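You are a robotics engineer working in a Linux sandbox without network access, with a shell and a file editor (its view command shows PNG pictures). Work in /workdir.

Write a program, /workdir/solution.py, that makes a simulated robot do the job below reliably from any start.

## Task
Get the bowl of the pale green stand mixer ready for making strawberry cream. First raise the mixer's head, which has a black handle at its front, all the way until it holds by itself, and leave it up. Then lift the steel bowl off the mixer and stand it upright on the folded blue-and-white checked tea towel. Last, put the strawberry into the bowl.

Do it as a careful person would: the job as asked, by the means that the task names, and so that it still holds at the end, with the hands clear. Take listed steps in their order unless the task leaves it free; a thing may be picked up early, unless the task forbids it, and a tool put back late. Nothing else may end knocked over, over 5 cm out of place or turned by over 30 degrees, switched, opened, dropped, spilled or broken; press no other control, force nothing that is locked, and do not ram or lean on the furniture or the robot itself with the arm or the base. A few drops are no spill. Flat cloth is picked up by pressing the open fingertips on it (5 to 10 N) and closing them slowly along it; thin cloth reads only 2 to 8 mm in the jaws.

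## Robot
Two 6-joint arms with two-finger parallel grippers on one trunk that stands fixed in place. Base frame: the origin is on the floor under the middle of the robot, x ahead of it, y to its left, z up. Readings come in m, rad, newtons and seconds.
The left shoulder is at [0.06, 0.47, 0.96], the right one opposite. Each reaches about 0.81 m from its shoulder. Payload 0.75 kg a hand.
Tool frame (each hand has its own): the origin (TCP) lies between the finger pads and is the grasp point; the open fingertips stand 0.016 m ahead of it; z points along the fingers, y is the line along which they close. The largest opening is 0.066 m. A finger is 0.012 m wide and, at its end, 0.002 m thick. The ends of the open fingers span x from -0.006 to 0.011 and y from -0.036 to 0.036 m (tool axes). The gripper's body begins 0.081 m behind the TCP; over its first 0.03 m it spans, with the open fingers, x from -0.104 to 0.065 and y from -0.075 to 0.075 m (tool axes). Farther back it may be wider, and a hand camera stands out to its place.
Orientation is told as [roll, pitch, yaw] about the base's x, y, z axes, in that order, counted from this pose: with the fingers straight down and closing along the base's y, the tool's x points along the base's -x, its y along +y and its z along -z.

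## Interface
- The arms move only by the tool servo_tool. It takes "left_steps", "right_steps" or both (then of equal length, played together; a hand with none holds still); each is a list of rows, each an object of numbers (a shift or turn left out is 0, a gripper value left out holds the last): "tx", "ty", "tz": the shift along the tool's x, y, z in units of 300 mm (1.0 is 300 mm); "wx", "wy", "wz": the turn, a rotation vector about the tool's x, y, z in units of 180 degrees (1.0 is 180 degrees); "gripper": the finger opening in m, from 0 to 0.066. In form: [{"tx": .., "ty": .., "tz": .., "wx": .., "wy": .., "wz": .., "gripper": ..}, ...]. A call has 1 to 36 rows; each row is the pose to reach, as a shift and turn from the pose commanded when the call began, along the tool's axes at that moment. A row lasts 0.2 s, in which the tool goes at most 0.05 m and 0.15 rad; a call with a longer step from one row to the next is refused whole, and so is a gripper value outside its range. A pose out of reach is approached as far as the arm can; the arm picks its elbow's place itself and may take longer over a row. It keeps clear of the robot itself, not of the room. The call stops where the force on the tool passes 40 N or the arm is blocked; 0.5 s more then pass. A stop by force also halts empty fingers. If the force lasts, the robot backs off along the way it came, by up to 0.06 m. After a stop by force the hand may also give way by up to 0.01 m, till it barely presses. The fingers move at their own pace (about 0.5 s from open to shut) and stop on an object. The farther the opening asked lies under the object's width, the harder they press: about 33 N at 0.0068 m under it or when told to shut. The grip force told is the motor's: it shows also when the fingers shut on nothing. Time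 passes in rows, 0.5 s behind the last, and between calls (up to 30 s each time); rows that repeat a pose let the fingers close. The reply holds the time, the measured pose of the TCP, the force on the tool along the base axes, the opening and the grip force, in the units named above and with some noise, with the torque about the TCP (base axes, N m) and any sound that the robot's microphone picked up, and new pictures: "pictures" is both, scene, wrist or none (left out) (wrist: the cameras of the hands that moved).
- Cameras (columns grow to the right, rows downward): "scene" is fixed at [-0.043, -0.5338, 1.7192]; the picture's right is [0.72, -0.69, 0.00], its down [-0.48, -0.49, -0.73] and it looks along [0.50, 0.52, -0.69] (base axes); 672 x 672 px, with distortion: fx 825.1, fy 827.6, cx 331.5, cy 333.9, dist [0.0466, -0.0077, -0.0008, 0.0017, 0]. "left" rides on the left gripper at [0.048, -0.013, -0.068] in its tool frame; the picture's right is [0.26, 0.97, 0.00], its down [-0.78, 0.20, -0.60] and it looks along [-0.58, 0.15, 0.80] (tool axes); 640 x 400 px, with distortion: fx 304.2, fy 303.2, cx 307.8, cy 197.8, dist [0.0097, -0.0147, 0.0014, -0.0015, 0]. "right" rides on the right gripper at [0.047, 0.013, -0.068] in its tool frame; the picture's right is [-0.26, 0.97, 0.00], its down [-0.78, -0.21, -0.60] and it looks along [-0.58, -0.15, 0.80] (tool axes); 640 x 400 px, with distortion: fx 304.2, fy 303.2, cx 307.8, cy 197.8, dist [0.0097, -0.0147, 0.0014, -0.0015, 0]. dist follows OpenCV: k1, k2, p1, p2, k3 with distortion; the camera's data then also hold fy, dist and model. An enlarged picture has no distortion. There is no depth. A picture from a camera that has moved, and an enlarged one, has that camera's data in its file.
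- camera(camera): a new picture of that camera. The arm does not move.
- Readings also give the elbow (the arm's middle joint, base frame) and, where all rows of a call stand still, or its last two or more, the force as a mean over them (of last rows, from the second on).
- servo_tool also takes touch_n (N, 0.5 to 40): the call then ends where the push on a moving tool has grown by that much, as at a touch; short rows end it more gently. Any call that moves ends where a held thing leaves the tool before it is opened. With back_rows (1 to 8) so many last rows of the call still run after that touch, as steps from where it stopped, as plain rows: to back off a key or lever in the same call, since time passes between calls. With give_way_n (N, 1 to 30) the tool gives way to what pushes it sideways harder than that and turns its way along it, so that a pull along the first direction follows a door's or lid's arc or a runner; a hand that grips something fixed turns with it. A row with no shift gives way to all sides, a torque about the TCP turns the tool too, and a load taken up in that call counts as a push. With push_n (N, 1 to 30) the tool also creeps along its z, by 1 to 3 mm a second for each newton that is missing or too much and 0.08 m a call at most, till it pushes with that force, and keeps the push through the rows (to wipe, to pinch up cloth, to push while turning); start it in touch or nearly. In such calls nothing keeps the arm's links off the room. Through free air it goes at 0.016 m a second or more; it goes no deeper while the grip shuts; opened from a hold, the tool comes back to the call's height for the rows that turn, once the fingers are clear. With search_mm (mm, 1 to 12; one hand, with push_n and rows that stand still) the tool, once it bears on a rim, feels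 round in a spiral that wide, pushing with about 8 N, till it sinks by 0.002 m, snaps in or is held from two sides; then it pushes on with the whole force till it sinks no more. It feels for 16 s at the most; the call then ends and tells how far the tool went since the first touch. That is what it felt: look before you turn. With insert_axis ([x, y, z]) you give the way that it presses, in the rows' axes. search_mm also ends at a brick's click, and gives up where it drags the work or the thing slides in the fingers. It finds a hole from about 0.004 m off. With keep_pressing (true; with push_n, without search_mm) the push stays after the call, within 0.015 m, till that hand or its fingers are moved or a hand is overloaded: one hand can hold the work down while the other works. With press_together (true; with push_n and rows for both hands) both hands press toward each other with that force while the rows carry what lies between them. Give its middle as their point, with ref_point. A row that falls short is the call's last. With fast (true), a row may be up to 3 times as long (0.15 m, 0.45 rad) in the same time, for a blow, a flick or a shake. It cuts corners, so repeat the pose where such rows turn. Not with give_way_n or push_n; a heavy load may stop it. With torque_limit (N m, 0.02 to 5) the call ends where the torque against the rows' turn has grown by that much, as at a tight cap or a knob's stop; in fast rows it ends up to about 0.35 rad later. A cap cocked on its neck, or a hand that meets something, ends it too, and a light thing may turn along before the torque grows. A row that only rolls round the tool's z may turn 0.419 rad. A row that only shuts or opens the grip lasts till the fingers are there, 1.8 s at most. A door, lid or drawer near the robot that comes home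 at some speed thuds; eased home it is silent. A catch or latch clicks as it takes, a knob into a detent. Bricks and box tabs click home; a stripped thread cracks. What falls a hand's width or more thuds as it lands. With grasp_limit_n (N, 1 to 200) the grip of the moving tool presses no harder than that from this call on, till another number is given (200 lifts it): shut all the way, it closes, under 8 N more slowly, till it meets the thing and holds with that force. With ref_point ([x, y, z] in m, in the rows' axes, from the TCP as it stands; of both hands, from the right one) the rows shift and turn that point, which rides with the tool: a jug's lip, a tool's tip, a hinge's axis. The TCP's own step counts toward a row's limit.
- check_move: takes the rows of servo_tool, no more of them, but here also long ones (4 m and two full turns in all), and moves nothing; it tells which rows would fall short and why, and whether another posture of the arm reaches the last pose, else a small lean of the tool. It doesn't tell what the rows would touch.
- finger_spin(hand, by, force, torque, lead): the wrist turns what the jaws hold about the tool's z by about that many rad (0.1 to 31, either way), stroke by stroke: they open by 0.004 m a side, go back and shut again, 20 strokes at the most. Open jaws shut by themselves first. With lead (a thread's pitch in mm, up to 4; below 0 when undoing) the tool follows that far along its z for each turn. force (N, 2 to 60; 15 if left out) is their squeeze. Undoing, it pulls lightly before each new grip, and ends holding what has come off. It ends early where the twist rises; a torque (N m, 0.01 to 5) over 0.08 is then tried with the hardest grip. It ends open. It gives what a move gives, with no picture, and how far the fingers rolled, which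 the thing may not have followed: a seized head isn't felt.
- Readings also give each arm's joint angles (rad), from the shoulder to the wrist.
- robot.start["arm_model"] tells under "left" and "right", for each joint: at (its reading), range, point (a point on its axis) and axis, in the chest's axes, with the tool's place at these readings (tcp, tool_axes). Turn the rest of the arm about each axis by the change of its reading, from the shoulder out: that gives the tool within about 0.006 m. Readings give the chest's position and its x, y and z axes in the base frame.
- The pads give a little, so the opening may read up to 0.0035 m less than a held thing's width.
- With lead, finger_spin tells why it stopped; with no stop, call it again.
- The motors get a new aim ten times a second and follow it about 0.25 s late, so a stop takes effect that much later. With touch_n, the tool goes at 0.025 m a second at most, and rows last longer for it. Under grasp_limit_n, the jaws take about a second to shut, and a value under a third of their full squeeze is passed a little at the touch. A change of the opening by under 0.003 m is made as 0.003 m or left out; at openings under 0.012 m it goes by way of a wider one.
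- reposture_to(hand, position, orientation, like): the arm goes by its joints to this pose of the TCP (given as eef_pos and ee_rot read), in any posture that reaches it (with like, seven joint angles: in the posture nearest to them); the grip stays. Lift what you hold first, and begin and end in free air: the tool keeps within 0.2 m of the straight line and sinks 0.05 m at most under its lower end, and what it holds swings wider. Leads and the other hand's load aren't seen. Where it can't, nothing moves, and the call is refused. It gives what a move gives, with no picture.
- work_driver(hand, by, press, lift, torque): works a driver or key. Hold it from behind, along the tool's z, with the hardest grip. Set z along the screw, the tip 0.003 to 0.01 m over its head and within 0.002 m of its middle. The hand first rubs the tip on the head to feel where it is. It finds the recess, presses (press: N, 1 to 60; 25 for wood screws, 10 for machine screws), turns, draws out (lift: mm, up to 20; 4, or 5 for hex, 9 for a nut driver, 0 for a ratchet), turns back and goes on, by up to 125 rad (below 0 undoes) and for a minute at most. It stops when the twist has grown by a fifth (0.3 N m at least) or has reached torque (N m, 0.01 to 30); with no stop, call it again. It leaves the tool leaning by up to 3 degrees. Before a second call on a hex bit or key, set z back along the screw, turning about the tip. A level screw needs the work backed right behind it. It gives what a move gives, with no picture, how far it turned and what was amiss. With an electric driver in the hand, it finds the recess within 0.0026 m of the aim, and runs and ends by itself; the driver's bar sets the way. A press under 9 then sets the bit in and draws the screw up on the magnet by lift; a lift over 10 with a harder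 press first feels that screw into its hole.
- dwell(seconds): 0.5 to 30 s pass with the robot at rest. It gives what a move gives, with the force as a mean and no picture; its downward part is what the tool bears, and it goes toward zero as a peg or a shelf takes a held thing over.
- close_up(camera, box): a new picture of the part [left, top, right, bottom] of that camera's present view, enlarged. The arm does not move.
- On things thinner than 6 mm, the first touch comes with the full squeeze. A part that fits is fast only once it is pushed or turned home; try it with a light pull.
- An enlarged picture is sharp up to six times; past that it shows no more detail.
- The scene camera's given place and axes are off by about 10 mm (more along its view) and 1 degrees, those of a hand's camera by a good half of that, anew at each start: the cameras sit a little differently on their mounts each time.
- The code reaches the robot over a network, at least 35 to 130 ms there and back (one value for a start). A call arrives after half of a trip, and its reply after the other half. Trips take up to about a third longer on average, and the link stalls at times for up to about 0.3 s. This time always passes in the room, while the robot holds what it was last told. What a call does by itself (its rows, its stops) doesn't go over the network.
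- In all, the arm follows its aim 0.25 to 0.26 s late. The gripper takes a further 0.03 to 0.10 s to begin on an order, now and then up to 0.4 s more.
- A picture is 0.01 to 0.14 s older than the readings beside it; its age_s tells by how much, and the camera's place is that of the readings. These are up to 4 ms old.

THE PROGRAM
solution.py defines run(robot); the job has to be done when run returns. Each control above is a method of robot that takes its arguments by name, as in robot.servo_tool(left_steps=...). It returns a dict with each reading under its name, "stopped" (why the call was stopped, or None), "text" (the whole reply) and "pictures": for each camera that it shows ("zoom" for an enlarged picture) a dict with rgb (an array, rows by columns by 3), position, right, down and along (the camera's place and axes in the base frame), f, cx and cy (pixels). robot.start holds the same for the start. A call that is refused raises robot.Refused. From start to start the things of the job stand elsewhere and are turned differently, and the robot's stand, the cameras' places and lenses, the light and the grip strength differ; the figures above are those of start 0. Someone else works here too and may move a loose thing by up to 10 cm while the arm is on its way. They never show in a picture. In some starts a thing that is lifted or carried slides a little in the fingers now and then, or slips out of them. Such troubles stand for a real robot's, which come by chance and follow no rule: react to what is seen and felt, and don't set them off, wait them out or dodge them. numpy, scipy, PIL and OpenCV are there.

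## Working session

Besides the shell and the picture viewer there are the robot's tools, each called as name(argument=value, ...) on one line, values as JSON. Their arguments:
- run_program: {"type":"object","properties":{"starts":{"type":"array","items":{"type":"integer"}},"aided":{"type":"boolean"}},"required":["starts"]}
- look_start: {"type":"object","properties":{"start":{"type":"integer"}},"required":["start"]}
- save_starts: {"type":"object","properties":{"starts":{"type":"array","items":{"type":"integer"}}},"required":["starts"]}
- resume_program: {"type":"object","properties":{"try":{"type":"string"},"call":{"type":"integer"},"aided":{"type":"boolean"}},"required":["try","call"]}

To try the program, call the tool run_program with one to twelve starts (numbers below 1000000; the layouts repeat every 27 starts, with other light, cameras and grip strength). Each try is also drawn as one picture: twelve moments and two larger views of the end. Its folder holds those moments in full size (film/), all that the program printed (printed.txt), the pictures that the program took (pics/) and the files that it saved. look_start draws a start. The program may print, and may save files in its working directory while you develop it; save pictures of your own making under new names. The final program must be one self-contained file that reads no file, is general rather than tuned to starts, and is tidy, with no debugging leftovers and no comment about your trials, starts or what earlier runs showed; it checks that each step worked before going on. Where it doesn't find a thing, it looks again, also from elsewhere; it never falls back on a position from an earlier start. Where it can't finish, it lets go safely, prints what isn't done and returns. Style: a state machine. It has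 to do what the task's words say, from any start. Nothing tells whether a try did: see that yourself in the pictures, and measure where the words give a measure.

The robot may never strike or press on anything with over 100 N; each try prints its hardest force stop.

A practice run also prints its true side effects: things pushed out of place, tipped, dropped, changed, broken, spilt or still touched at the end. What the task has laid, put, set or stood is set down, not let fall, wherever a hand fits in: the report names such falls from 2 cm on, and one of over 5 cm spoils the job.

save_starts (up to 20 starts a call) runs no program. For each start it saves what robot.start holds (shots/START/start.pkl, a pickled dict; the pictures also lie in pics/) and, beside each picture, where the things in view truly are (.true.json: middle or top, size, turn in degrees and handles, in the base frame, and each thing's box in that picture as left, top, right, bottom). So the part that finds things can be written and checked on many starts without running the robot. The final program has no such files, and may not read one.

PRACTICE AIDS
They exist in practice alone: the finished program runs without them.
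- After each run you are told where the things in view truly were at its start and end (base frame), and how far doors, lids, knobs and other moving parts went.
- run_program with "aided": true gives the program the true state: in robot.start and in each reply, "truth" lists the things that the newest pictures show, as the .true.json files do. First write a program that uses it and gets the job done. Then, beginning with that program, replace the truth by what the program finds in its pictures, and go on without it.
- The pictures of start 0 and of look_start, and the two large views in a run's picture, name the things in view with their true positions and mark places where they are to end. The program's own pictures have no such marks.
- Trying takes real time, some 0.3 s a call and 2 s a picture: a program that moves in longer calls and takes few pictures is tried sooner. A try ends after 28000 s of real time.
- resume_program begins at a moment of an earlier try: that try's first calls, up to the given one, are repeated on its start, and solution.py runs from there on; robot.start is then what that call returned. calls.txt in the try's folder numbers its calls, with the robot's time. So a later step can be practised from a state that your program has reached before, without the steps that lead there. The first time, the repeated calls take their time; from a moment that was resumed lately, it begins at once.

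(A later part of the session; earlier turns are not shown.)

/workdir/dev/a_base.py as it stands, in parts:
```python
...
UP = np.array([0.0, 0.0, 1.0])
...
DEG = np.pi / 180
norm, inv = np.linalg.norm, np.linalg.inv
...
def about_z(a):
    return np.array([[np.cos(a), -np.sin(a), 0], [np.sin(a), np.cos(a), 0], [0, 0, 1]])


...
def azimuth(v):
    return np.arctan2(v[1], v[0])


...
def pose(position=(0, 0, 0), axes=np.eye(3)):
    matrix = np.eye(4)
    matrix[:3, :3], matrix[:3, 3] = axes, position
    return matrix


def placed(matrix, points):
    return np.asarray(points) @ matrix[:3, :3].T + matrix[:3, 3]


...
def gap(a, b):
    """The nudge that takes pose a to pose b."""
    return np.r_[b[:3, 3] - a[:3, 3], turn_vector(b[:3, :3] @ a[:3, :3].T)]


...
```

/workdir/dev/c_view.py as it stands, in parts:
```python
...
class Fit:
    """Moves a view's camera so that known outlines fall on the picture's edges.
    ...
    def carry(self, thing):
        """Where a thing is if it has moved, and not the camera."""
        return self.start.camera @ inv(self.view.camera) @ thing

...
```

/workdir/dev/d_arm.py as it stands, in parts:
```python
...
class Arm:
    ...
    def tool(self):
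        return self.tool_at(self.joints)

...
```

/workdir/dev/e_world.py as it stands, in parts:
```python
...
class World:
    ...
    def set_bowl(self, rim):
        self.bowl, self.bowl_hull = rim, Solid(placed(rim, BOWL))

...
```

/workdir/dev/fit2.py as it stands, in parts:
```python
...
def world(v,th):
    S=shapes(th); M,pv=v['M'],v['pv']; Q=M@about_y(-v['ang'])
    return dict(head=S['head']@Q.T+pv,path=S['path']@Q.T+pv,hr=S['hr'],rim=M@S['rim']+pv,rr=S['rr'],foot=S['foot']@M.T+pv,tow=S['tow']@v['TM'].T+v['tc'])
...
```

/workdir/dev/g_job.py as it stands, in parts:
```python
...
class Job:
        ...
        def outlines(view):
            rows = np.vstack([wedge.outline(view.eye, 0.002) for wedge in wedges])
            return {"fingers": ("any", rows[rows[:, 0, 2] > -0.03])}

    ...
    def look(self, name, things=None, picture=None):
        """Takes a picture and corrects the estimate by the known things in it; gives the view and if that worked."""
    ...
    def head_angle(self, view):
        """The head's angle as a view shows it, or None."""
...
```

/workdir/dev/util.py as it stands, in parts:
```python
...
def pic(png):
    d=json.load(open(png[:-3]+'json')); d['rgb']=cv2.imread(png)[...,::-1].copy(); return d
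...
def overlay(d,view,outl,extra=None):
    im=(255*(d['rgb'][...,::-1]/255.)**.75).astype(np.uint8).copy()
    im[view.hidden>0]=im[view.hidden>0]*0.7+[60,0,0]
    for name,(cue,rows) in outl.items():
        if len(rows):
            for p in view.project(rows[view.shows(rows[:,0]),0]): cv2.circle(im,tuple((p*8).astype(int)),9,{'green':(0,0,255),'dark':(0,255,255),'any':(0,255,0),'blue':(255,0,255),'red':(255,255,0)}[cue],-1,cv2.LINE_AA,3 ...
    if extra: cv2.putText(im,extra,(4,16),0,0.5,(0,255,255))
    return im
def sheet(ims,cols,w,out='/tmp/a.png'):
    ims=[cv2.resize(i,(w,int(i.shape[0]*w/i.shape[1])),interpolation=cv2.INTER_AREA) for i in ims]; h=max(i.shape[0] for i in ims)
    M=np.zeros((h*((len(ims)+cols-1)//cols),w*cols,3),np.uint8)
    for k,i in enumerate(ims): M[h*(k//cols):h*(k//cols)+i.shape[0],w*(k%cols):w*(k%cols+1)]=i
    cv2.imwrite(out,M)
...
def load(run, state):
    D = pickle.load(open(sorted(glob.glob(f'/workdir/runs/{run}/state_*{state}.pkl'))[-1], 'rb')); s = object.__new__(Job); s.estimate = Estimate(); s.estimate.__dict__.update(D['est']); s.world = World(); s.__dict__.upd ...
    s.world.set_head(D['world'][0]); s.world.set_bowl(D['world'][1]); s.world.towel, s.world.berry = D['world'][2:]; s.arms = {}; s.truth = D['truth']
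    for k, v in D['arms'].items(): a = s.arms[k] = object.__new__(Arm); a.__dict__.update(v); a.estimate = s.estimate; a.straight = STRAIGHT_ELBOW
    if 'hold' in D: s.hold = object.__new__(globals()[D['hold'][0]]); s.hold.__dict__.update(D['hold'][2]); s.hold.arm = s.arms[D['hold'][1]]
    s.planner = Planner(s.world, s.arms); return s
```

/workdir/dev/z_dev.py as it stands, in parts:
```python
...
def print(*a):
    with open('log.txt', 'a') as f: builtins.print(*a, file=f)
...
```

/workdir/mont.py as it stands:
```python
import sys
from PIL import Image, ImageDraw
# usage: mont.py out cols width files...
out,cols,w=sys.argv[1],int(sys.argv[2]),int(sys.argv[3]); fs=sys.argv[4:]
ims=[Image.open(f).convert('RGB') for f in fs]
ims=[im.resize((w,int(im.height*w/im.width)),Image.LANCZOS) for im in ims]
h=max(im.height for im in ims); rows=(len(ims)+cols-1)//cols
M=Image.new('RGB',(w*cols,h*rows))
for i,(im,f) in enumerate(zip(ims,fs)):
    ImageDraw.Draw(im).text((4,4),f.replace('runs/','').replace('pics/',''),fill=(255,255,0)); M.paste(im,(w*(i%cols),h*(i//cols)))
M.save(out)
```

```bash
cd /workdir && for r in 022_start15 022_start6; do echo $r; (cat runs/$r/log.txt 2>/dev/null || cat runs/$r/printed.txt) | sed -n '/== raise_head/,$p' | grep -v lead | sed -E "s/\['stopped in row ([0-9]+): FORCE'\]/STOP\1/" | cut -c1-150 | paste -sd' ' | sed -E 's/ +(#|==|look#|TROUBLE|\*)/\n\1/g; s/ +/ /g; s/([0-9]\.[0-9]{2})[0-9]{5,}/\1/g'; done
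```

```text
022_start15
== raise_head call 10 cpu 4 {'head': 0.0, 'bowl': [0.663, -0.126, 0.866, 0], 'strawberry': [0.486, 0.025, 0.768, 0]}
#11 t=22 r rows=4 F=[-18.6, -13.1, -13.7] w=0.0108 g=32.8 p [309 -9 59] q [ 0.53 0.27 1.65 -0.02 0.16 -1.68] angle 0.12
#12 t=22 r rows=1 F=[-10.9, -7.2, -10.1] w=0.0108 g=32.8 p [308 -9 59] q [ 0.53 0.27 1.65 -0.01 0.16 -1.69] angle 0.23
#13 t=23 r rows=1 F=[-18.1, -12.8, -16.4] w=0.0108 g=33.2 p [308 -9 60] q [ 0.53 0.27 1.65 -0.02 0.16 -1.68] angle 0.49
#14 t=24 r rows=1 F=[-19.6, -12.6, -15.2] w=0.0108 g=33.2 p [307 -9 61] q [ 0.53 0.27 1.65 -0.02 0.16 -1.68] angle 0.67
#15 t=25 r rows=1 F=[-17.8, -8.8, -15.9] w=0.0108 g=33.1 p [307 -8 65] q [ 0.53 0.27 1.64 -0. 0.16 -1.7 ] angle 1.30
#16 t=26 r rows=1 F=[-8.6, -5.2, -12.4] w=0.0108 g=32.5 p [305 -9 72] q [ 0.53 0.27 1.64 0. 0.14 -1.7 ] angle 2.58
#17 t=27 r rows=2 F=[-6.7, -5.3, -13.4] w=0.0108 g=33.1 p [299 -9 90] q [ 0.54 0.26 1.62 -0.06 0.12 -1.62] angle 6.14
#18 t=29 r rows=5 F=[-6.7, -4.3, -16.2] w=0.0105 g=32.9 p [290 -9 115] q [ 0.54 0.26 1.59 -0.01 0.06 -1.64] angle 11.05
#19 t=30 r rows=4 F=[-20.8, -11.6, -9.1] w=0.0108 g=33.4 p [277 -8 141] q [ 0.54 0.28 1.54 0.02 -0. -1.64] angle 16.42
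#20 t=32 r rows=4 F=[-21.1, -12.3, -10.9] w=0.0105 g=33.1 p [262 -8 164] q [ 0.55 0.31 1.47 0.02 -0.06 -1.63] angle 21.42
#21 t=33 r rows=4 F=[-20.1, -12.9, -11.6] w=0.0103 g=32.5 p [245 -8 186] q [ 0.56 0.35 1.39 0.06 -0.11 -1.64] angle 26.60
#22 t=35 r rows=6 F=[-23.1, -13.3, -11.1] w=0.0081 g=33.0 p [227 -7 205] q [ 0.56 0.42 1.29 0. -0.15 -1.56] angle 31.44
#23 t=37 r rows=4 F=[-25.2, -15.8, -11.5] w=0.0078 g=33.5 p [205 -8 223] q [ 0.57 0.5 1.15 0.01 -0.18 -1.55] angle 36.76
#24 t=45 r rows=36 F=[-26.1, -17.8, -11.5] w=0.0076 g=33.6 p [190 -8 236] q [ 0.57 0.56 1.01 0.03 -0.14 -1.55]
#25 t=49 r rows=16 F=[-0.3, -1.0, 2.5] w=0.0073 g=33.5 p [183 -7 240] q [ 0.57 0.61 0.97 -0. -0.21 -1.51] angle 42.00
#26 t=55 r rows=26 F=[-5.6, -5.2, 2.4] w=0.0073 g=33.0 p [173 -7 246] q [ 0.58 0.66 0.88 0.01 -0.22 -1.52] angle 44.22
#27 t=60 r rows=29 F=[2.6, 1.8, 2.6] w=0.007 g=32.9 STOP25 p [165 -7 252] q [ 0.58 0.7 0.76 -0.01 -0.08 -1.5 ] angle 46.08
#28 t=65 r rows=33 F=[8.7, 5.0, 5.8] w=0.0067 g=33.5 STOP19 p [160 -7 254] q [ 0.58 0.74 0.71 0.02 -0.11 -1.51] angle 47.05
#29 t=70 r rows=27 F=[15.8, 9.8, 7.6] w=0.0065 g=33.3 STOP24 p [157 -7 256] q [ 0.58 0.76 0.66 0.06 -0.09 -1.55] angle 47.86
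#30 t=74 r rows=29 F=[12.7, 7.2, 6.8] w=0.0062 g=33.2 STOP18 p [154 -7 258] q [ 0.58 0.79 0.63 0.04 -0.1 -1.53] angle 48.49
#31 t=77 r rows=31 F=[18.0, 11.8, 8.9] w=0.0062 g=32.9 STOP11 p [153 -7 257] q [ 0.58 0.79 0.58 0.01 0.01 -1.5 ] angle 48.54
#32 t=80 r rows=30 F=[12.8, 7.1, 5.0] w=0.0062 g=32.3 STOP11 p [153 -7 256] q [ 0.58 0.79 0.56 -0. 0.06 -1.49] angle 48.52
== release_handle call 32 cpu 5 {'head': 47.3, 'bowl': [0.664, -0.126, 0.866, 0], 'strawberry': [0.486, 0.025, 0.768, 0]}
#33 t=81 r rows=2 F=[-21.2, -21.5, -17.9] w=0.0062 g=33.3 p [154 -7 258] q [ 0.58 0.79 0.55 -0.05 0.08 -1.44]
#34 t=82 r rows=3 F=[-11.1, -5.3, -7.7] w=0.0243 g=0.1 p [154 -8 260] q [ 0.58 0.79 0.55 0.04 0.08 -1.52]
#35 t=85 r rows=36 F=[-20.7, -11.0, -11.0] w=0.0243 g=0.1 STOP13 p [156 -8 263] q [ 0.58 0.78 0.59 0.03 0.01 -1.5 ]
#36 t=86 r rows=14 F=[-23.7, -16.4, -12.4] w=0.0243 g=0.7 STOP4 p [157 -8 265] q [ 0.58 0.77 0.62 0. -0.06 -1.48]
#37 t=88 r rows=13 F=[-19.9, -14.1, -9.6] w=0.0243 g=0.2 STOP4 p [160 -8 266] q [ 0.58 0.76 0.66 0.01 -0.13 -1.49]
#38 t=91 r rows=12 F=[19.7, 13.6, 3.6] w=0.0243 g=0.1 p [239 -25 261] q [ 0.58 0.41 1.33 0.01 -0.51 -1.51]
#39 t=93 r rows=3 F=[17.1, 11.2, 3.4] w=0.0659 g=0.1 p [239 -26 261] q [ 0.58 0.41 1.33 -0. -0.51 -1.5 ]
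== check_head call 39 cpu 5 {'head': 47.4, 'bowl': [0.664, -0.126, 0.866, 0], 'strawberry': [0.486, 0.025, 0.768, 0]} seen angle None
022_start6
== raise_head call 10 cpu 4 {'head': -0.0, 'bowl': [0.628, -0.161, 0.866, 0], 'strawberry': [0.43, -0.04, 0.768, 0]}
#11 t=19 r rows=4 F=[-11.7, -4.7, -13.0] w=0.0105 g=33.1 p [309 -7 62] q [ 0.52 0.1 1.86 0.07 0.12 -1.8 ] angle 0.29
#12 t=20 r rows=4 F=[-10.0, -5.1, -8.9] w=0.0105 g=33.2 p [308 -7 63] q [ 0.52 0.1 1.86 0.13 0.12 -1.86] angle 0.35
#13 t=22 r rows=8 F=[-13.0, -7.9, -11.4] w=0.0105 g=32.4 p [308 -6 64] q [ 0.52 0.1 1.86 0.11 0.12 -1.84] angle 0.60
#14 t=24 r rows=7 F=[-18.6, -8.0, -17.6] w=0.0105 g=32.9 p [307 -7 67] q [ 0.52 0.1 1.86 0.09 0.12 -1.82] angle 1.14
#15 t=26 r rows=6 F=[-15.2, -7.4, -13.7] w=0.0109 g=32.6 p [306 -6 72] q [ 0.52 0.1 1.85 0.1 0.11 -1.83] angle 2.11
#16 t=28 r rows=6 F=[-13.7, -5.2, -14.5] w=0.0109 g=33.4 p [302 -7 85] q [ 0.52 0.09 1.84 0.1 0.08 -1.82] angle 4.56
#17 t=30 r rows=7 F=[-9.9, -4.7, -10.1] w=0.0109 g=33.8 p [296 -7 103] q [ 0.53 0.09 1.82 0.14 0.05 -1.83] angle 8.05
#18 t=32 r rows=9 F=[-8.3, -2.3, -12.0] w=0.0109 g=33.1 p [287 -8 126] q [ 0.53 0.09 1.79 0.22 -0. -1.89] angle 12.60
#19 t=36 r rows=16 F=[-18.8, -9.6, -7.4] w=0.0109 g=33.1 p [274 -7 150] q [ 0.54 0.11 1.75 0.19 -0.07 -1.83] angle 17.66
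#20 t=39 r rows=13 F=[-20.0, -9.5, -9.2] w=0.0109 g=32.9 p [259 -8 173] q [ 0.55 0.14 1.68 0.15 -0.12 -1.75] angle 22.64
#21 t=42 r rows=10 F=[-19.6, -9.9, -9.6] w=0.0109 g=33.2 p [242 -7 193] q [ 0.56 0.18 1.61 0.16 -0.18 -1.74] angle 27.44
#22 t=44 r rows=11 F=[-20.5, -11.8, -9.6] w=0.0109 g=33.2 p [224 -7 213] q [ 0.57 0.24 1.52 0.15 -0.24 -1.71] angle 32.40
#23 t=47 r rows=10 F=[-22.2, -10.5, -9.4] w=0.0109 g=32.8 p [202 -8 229] q [ 0.58 0.31 1.41 0.15 -0.28 -1.69] angle 37.45
#24 t=50 r rows=11 F=[-22.4, -12.8, -7.9] w=0.0109 g=33.3 p [181 -7 247] q [ 0.59 0.4 1.28 0.15 -0.33 -1.67] angle 42.66
#25 t=52 r rows=8 F=[-23.6, -9.8, -8.7] w=0.0105 g=32.9 p [170 -8 253] q [ 0.6 0.44 1.22 0.14 -0.35 -1.65] angle 45.01
#26 t=54 r rows=8 F=[-23.0, -9.2, -7.8] w=0.0105 g=32.9 p [160 -7 259] q [ 0.6 0.5 1.14 0.13 -0.37 -1.63] angle 47.22
#27 t=60 r rows=28 F=[-9.0, -3.1, 2.2] w=0.0082 g=33.1 p [149 -7 263] q [ 0.6 0.54 1.06 0.14 -0.37 -1.62] angle 49.32
#28 t=64 r rows=31 F=[3.1, 2.3, 2.1] w=0.0082 g=33.1 STOP13 p [146 -7 265] q [ 0.6 0.54 1.02 0.2 -0.26 -1.68] angle 50.13
#29 t=67 r rows=23 F=[0.1, 0.8, 1.0] w=0.0078 g=33.0 STOP16 p [144 -8 266] q [ 0.6 0.54 0.99 0.14 -0.16 -1.62] angle 50.40
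#30 t=73 r rows=24 F=[-15.9, -5.8, -2.5] w=0.0074 g=32.7 p [141 -5 267] q [ 0.6 0.59 0.99 0.14 -0.38 -1.61] angle 51.01
#31 t=76 r rows=27 F=[-5.1, -3.2, -3.4] w=0.0074 g=33.4 STOP14 p [139 -5 266] q [ 0.61 0.59 0.97 0.2 -0.32 -1.67] angle 51.38
#32 t=80 r rows=23 F=[-4.4, -0.2, -1.6] w=0.0074 g=32.9 STOP17 p [136 -6 268] q [ 0.6 0.58 0.93 0.12 -0.19 -1.59] angle 51.98
== release_handle call 32 cpu 4 {'head': 50.0, 'bowl': [0.63, -0.16, 0.869, 1], 'strawberry': [0.43, -0.04, 0.768, 0]}
#33 t=81 r rows=3 F=[5.8, 2.3, 1.7] w=0.0074 g=33.7 p [136 -5 267] q [ 0.6 0.58 0.93 0.26 -0.19 -1.73]
#34 t=82 r rows=3 F=[16.3, 8.7, 5.2] w=0.0242 g=0.1 p [138 -1 269] q [ 0.6 0.58 0.93 0.25 -0.19 -1.71]
#35 t=88 r rows=28 F=[0.5, 1.8, -8.6] w=0.0242 g=0.0 p [149 8 264] q [ 0.58 0.57 1.03 0.13 -0.38 -1.61]
#36 t=91 r rows=8 F=[18.3, 11.3, 2.4] w=0.0242 g=0.0 p [221 -23 264] q [ 0.59 0.28 1.5 0.01 -0.57 -1.5 ]
#37 t=92 r rows=3 F=[17.1, 9.1, 3.9] w=0.0659 g=0.1 p [223 -23 266] q [ 0.59 0.28 1.5 0.01 -0.58 -1.5 ]
== check_head call 37 cpu 4 {'head': 48.8, 'bowl': [0.629, -0.162, 0.866, 0], 'strawberry': [0.43, -0.04, 0.768, 0]} seen angle None
```

```bash
cd /workdir && ls runs/026_start15/pics | head -20; python mont.py /tmp/a.png 2 760 runs/026_start15/fit_041.jpg runs/026_start15/fit_052.jpg $(ls runs/026_start15/pics/*scene.png | tail -1) runs/026_start15/film/11*
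```

```text
057_right.json
057_right.png
059_right.json
059_right.png
070_right.json
070_right.png
086_scene.json
086_scene.png
```

View /tmp/a.png

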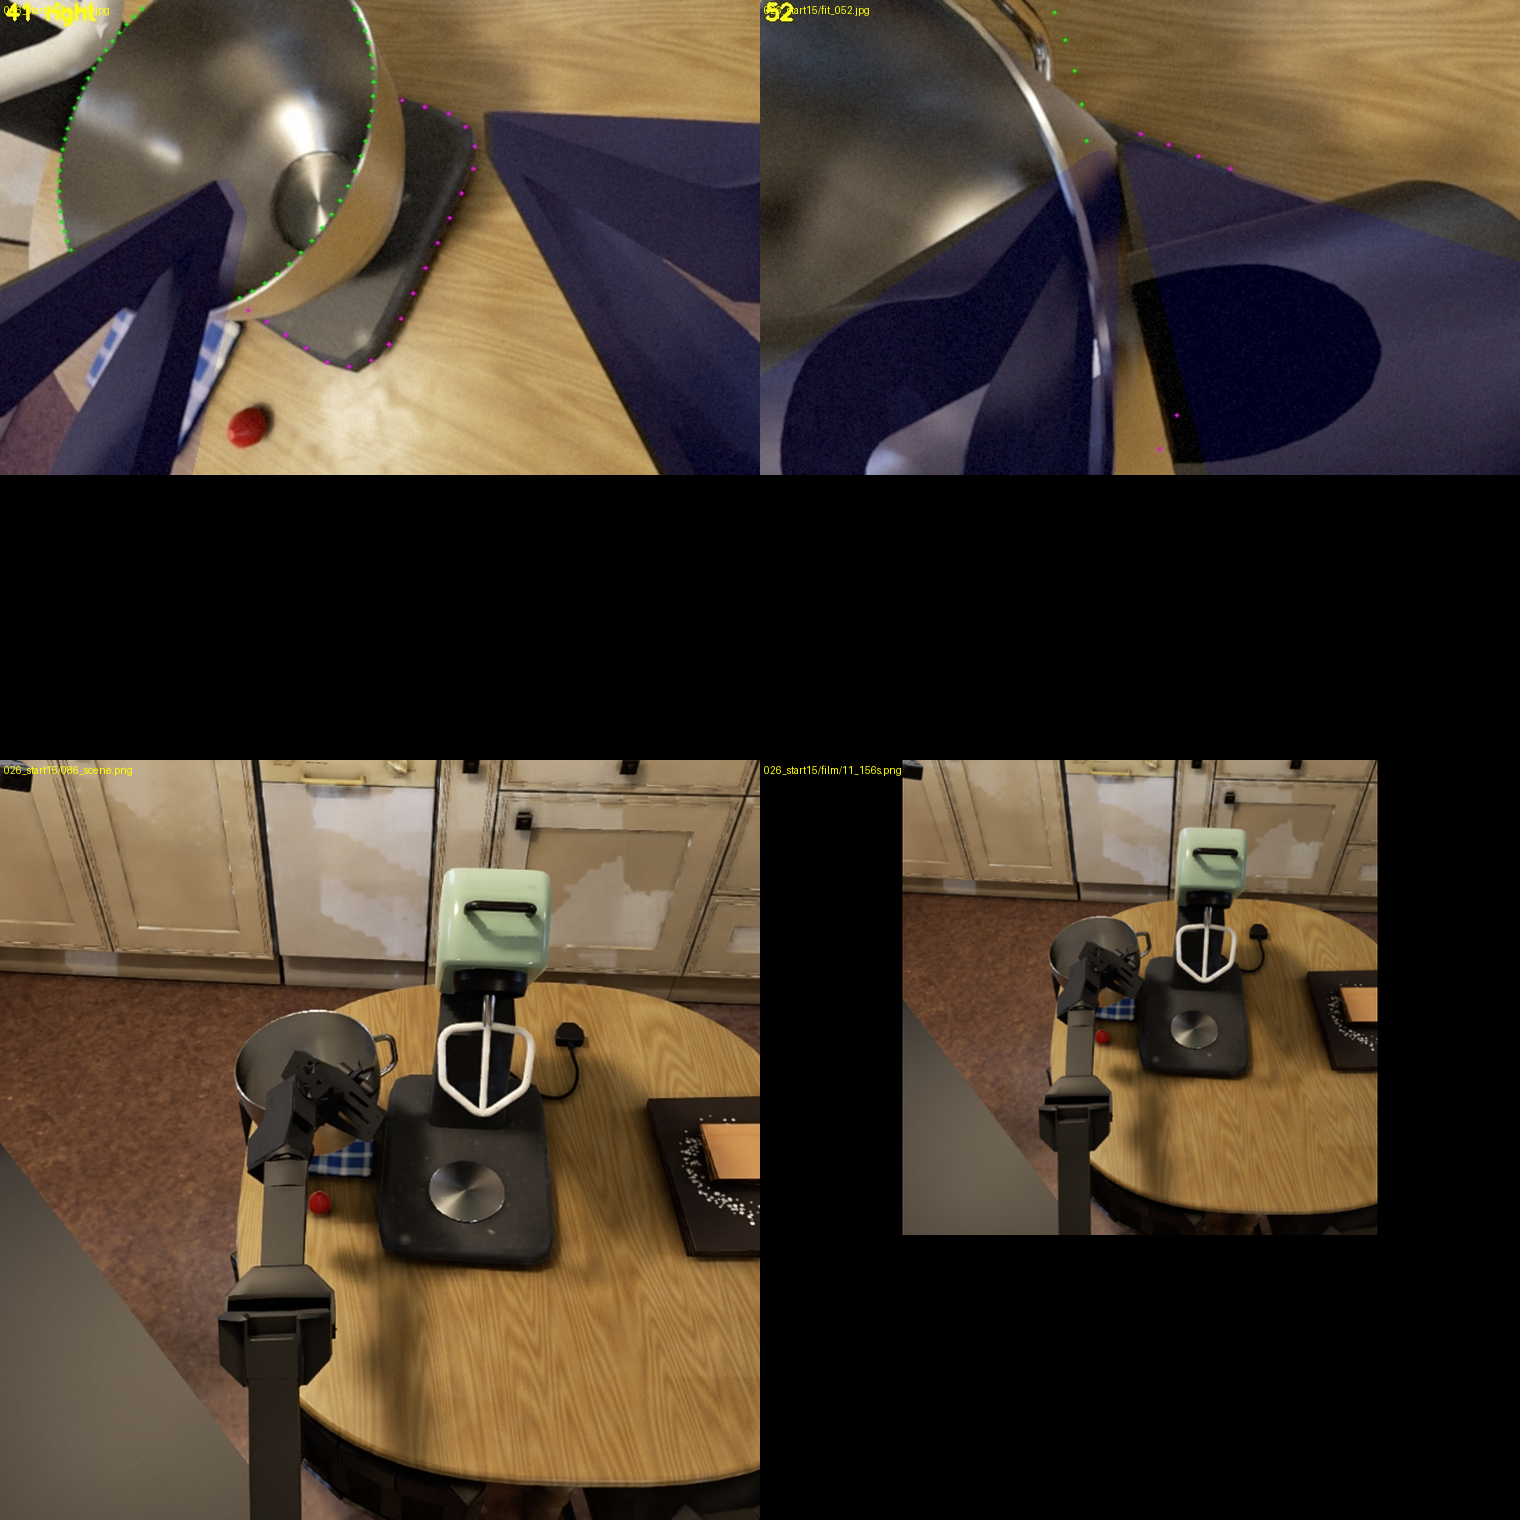

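```bash
cd /workdir/dev && cat > t8.py <<'E'
from util import *
job = load('026_start15', 'end'); p = pic('/workdir/runs/026_start15/pics/086_scene.png')
arm = job.arms['right']; T = job.truth; M = pose(T['stand mixer head']['pivot'], about_z(azimuth(np.cross(UP, T['stand mixer head']['axis']))))
print(T['mixer bowl'], gap(M, inv(job.estimate.base)).round(3))
view, _ = job.view('scene', p)
print('head', job.head_angle(view)/DEG, job.world.angle/DEG)
nominal = arm.tool @ inv(job.hold.tool(pose()))
job.world.set_bowl(nominal)
view, ok = job.look('scene', ('head', 'handle', 'foot'), p); print(ok, job.last_fit.found, job.last_fit.tried)
print('head', job.head_angle(view)/DEG, job.world.angle/DEG)
t = time.time()
fit = Fit(view, job.world.outlines('rim'), np.diag([.004]*3 + [.1]*3), arm.tool[:3, 3]); b = fit.carry(nominal)
print(time.time()-t, fit.found, fit.tried, (nominal[:3, 3]*1e3).round(), (b[:3, 3]*1e3).round(), b[:3, 2].round(3), np.arccos(b[2, 2])/DEG, 'mid', (placed(b, [0, 0, -.075])*1e3).round(), np.sqrt(np.diag(fit.spread @ inv(fit.knowledge+np.eye(6)) @ fit.spread.T)).round(4))
job.world.set_bowl(b)
sheet([overlay(p, view, job.world.outlines('rim', 'head', 'handle', 'foot')(view))], 1, 1100)
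E
python t8.py
```

```text
{'name': 'mixer bowl', 'centre': [0.569, 0.103, 0.882], 'size': [0.237, 0.2, 0.15], 'yaw': -16.0, 'tilt': 8, 'foot_top_z': [0.788, 0.976], 'handles': [[0.673, 0.074, 0.921]]} [-0.003  0.012 -0.008  0.     0.     0.012]
head 47.71135522942724 48.52795993946539
True {'head': 123, 'handle': 36, 'foot': 30} {'head': 160, 'handle': 40, 'foot': 40}
head 47.9485243452308 48.52795993946539
0.04326272010803223 {'rim': 53} {'rim': 55} [  99. -220.  -16.] [ 114. -235.  -27.] [ 0.006 -0.088  0.996] 5.075410761764669 mid [ 114. -229. -101.] [0.0038 0.0034 0.0037 0.0376 0.0405 0.0483]
```

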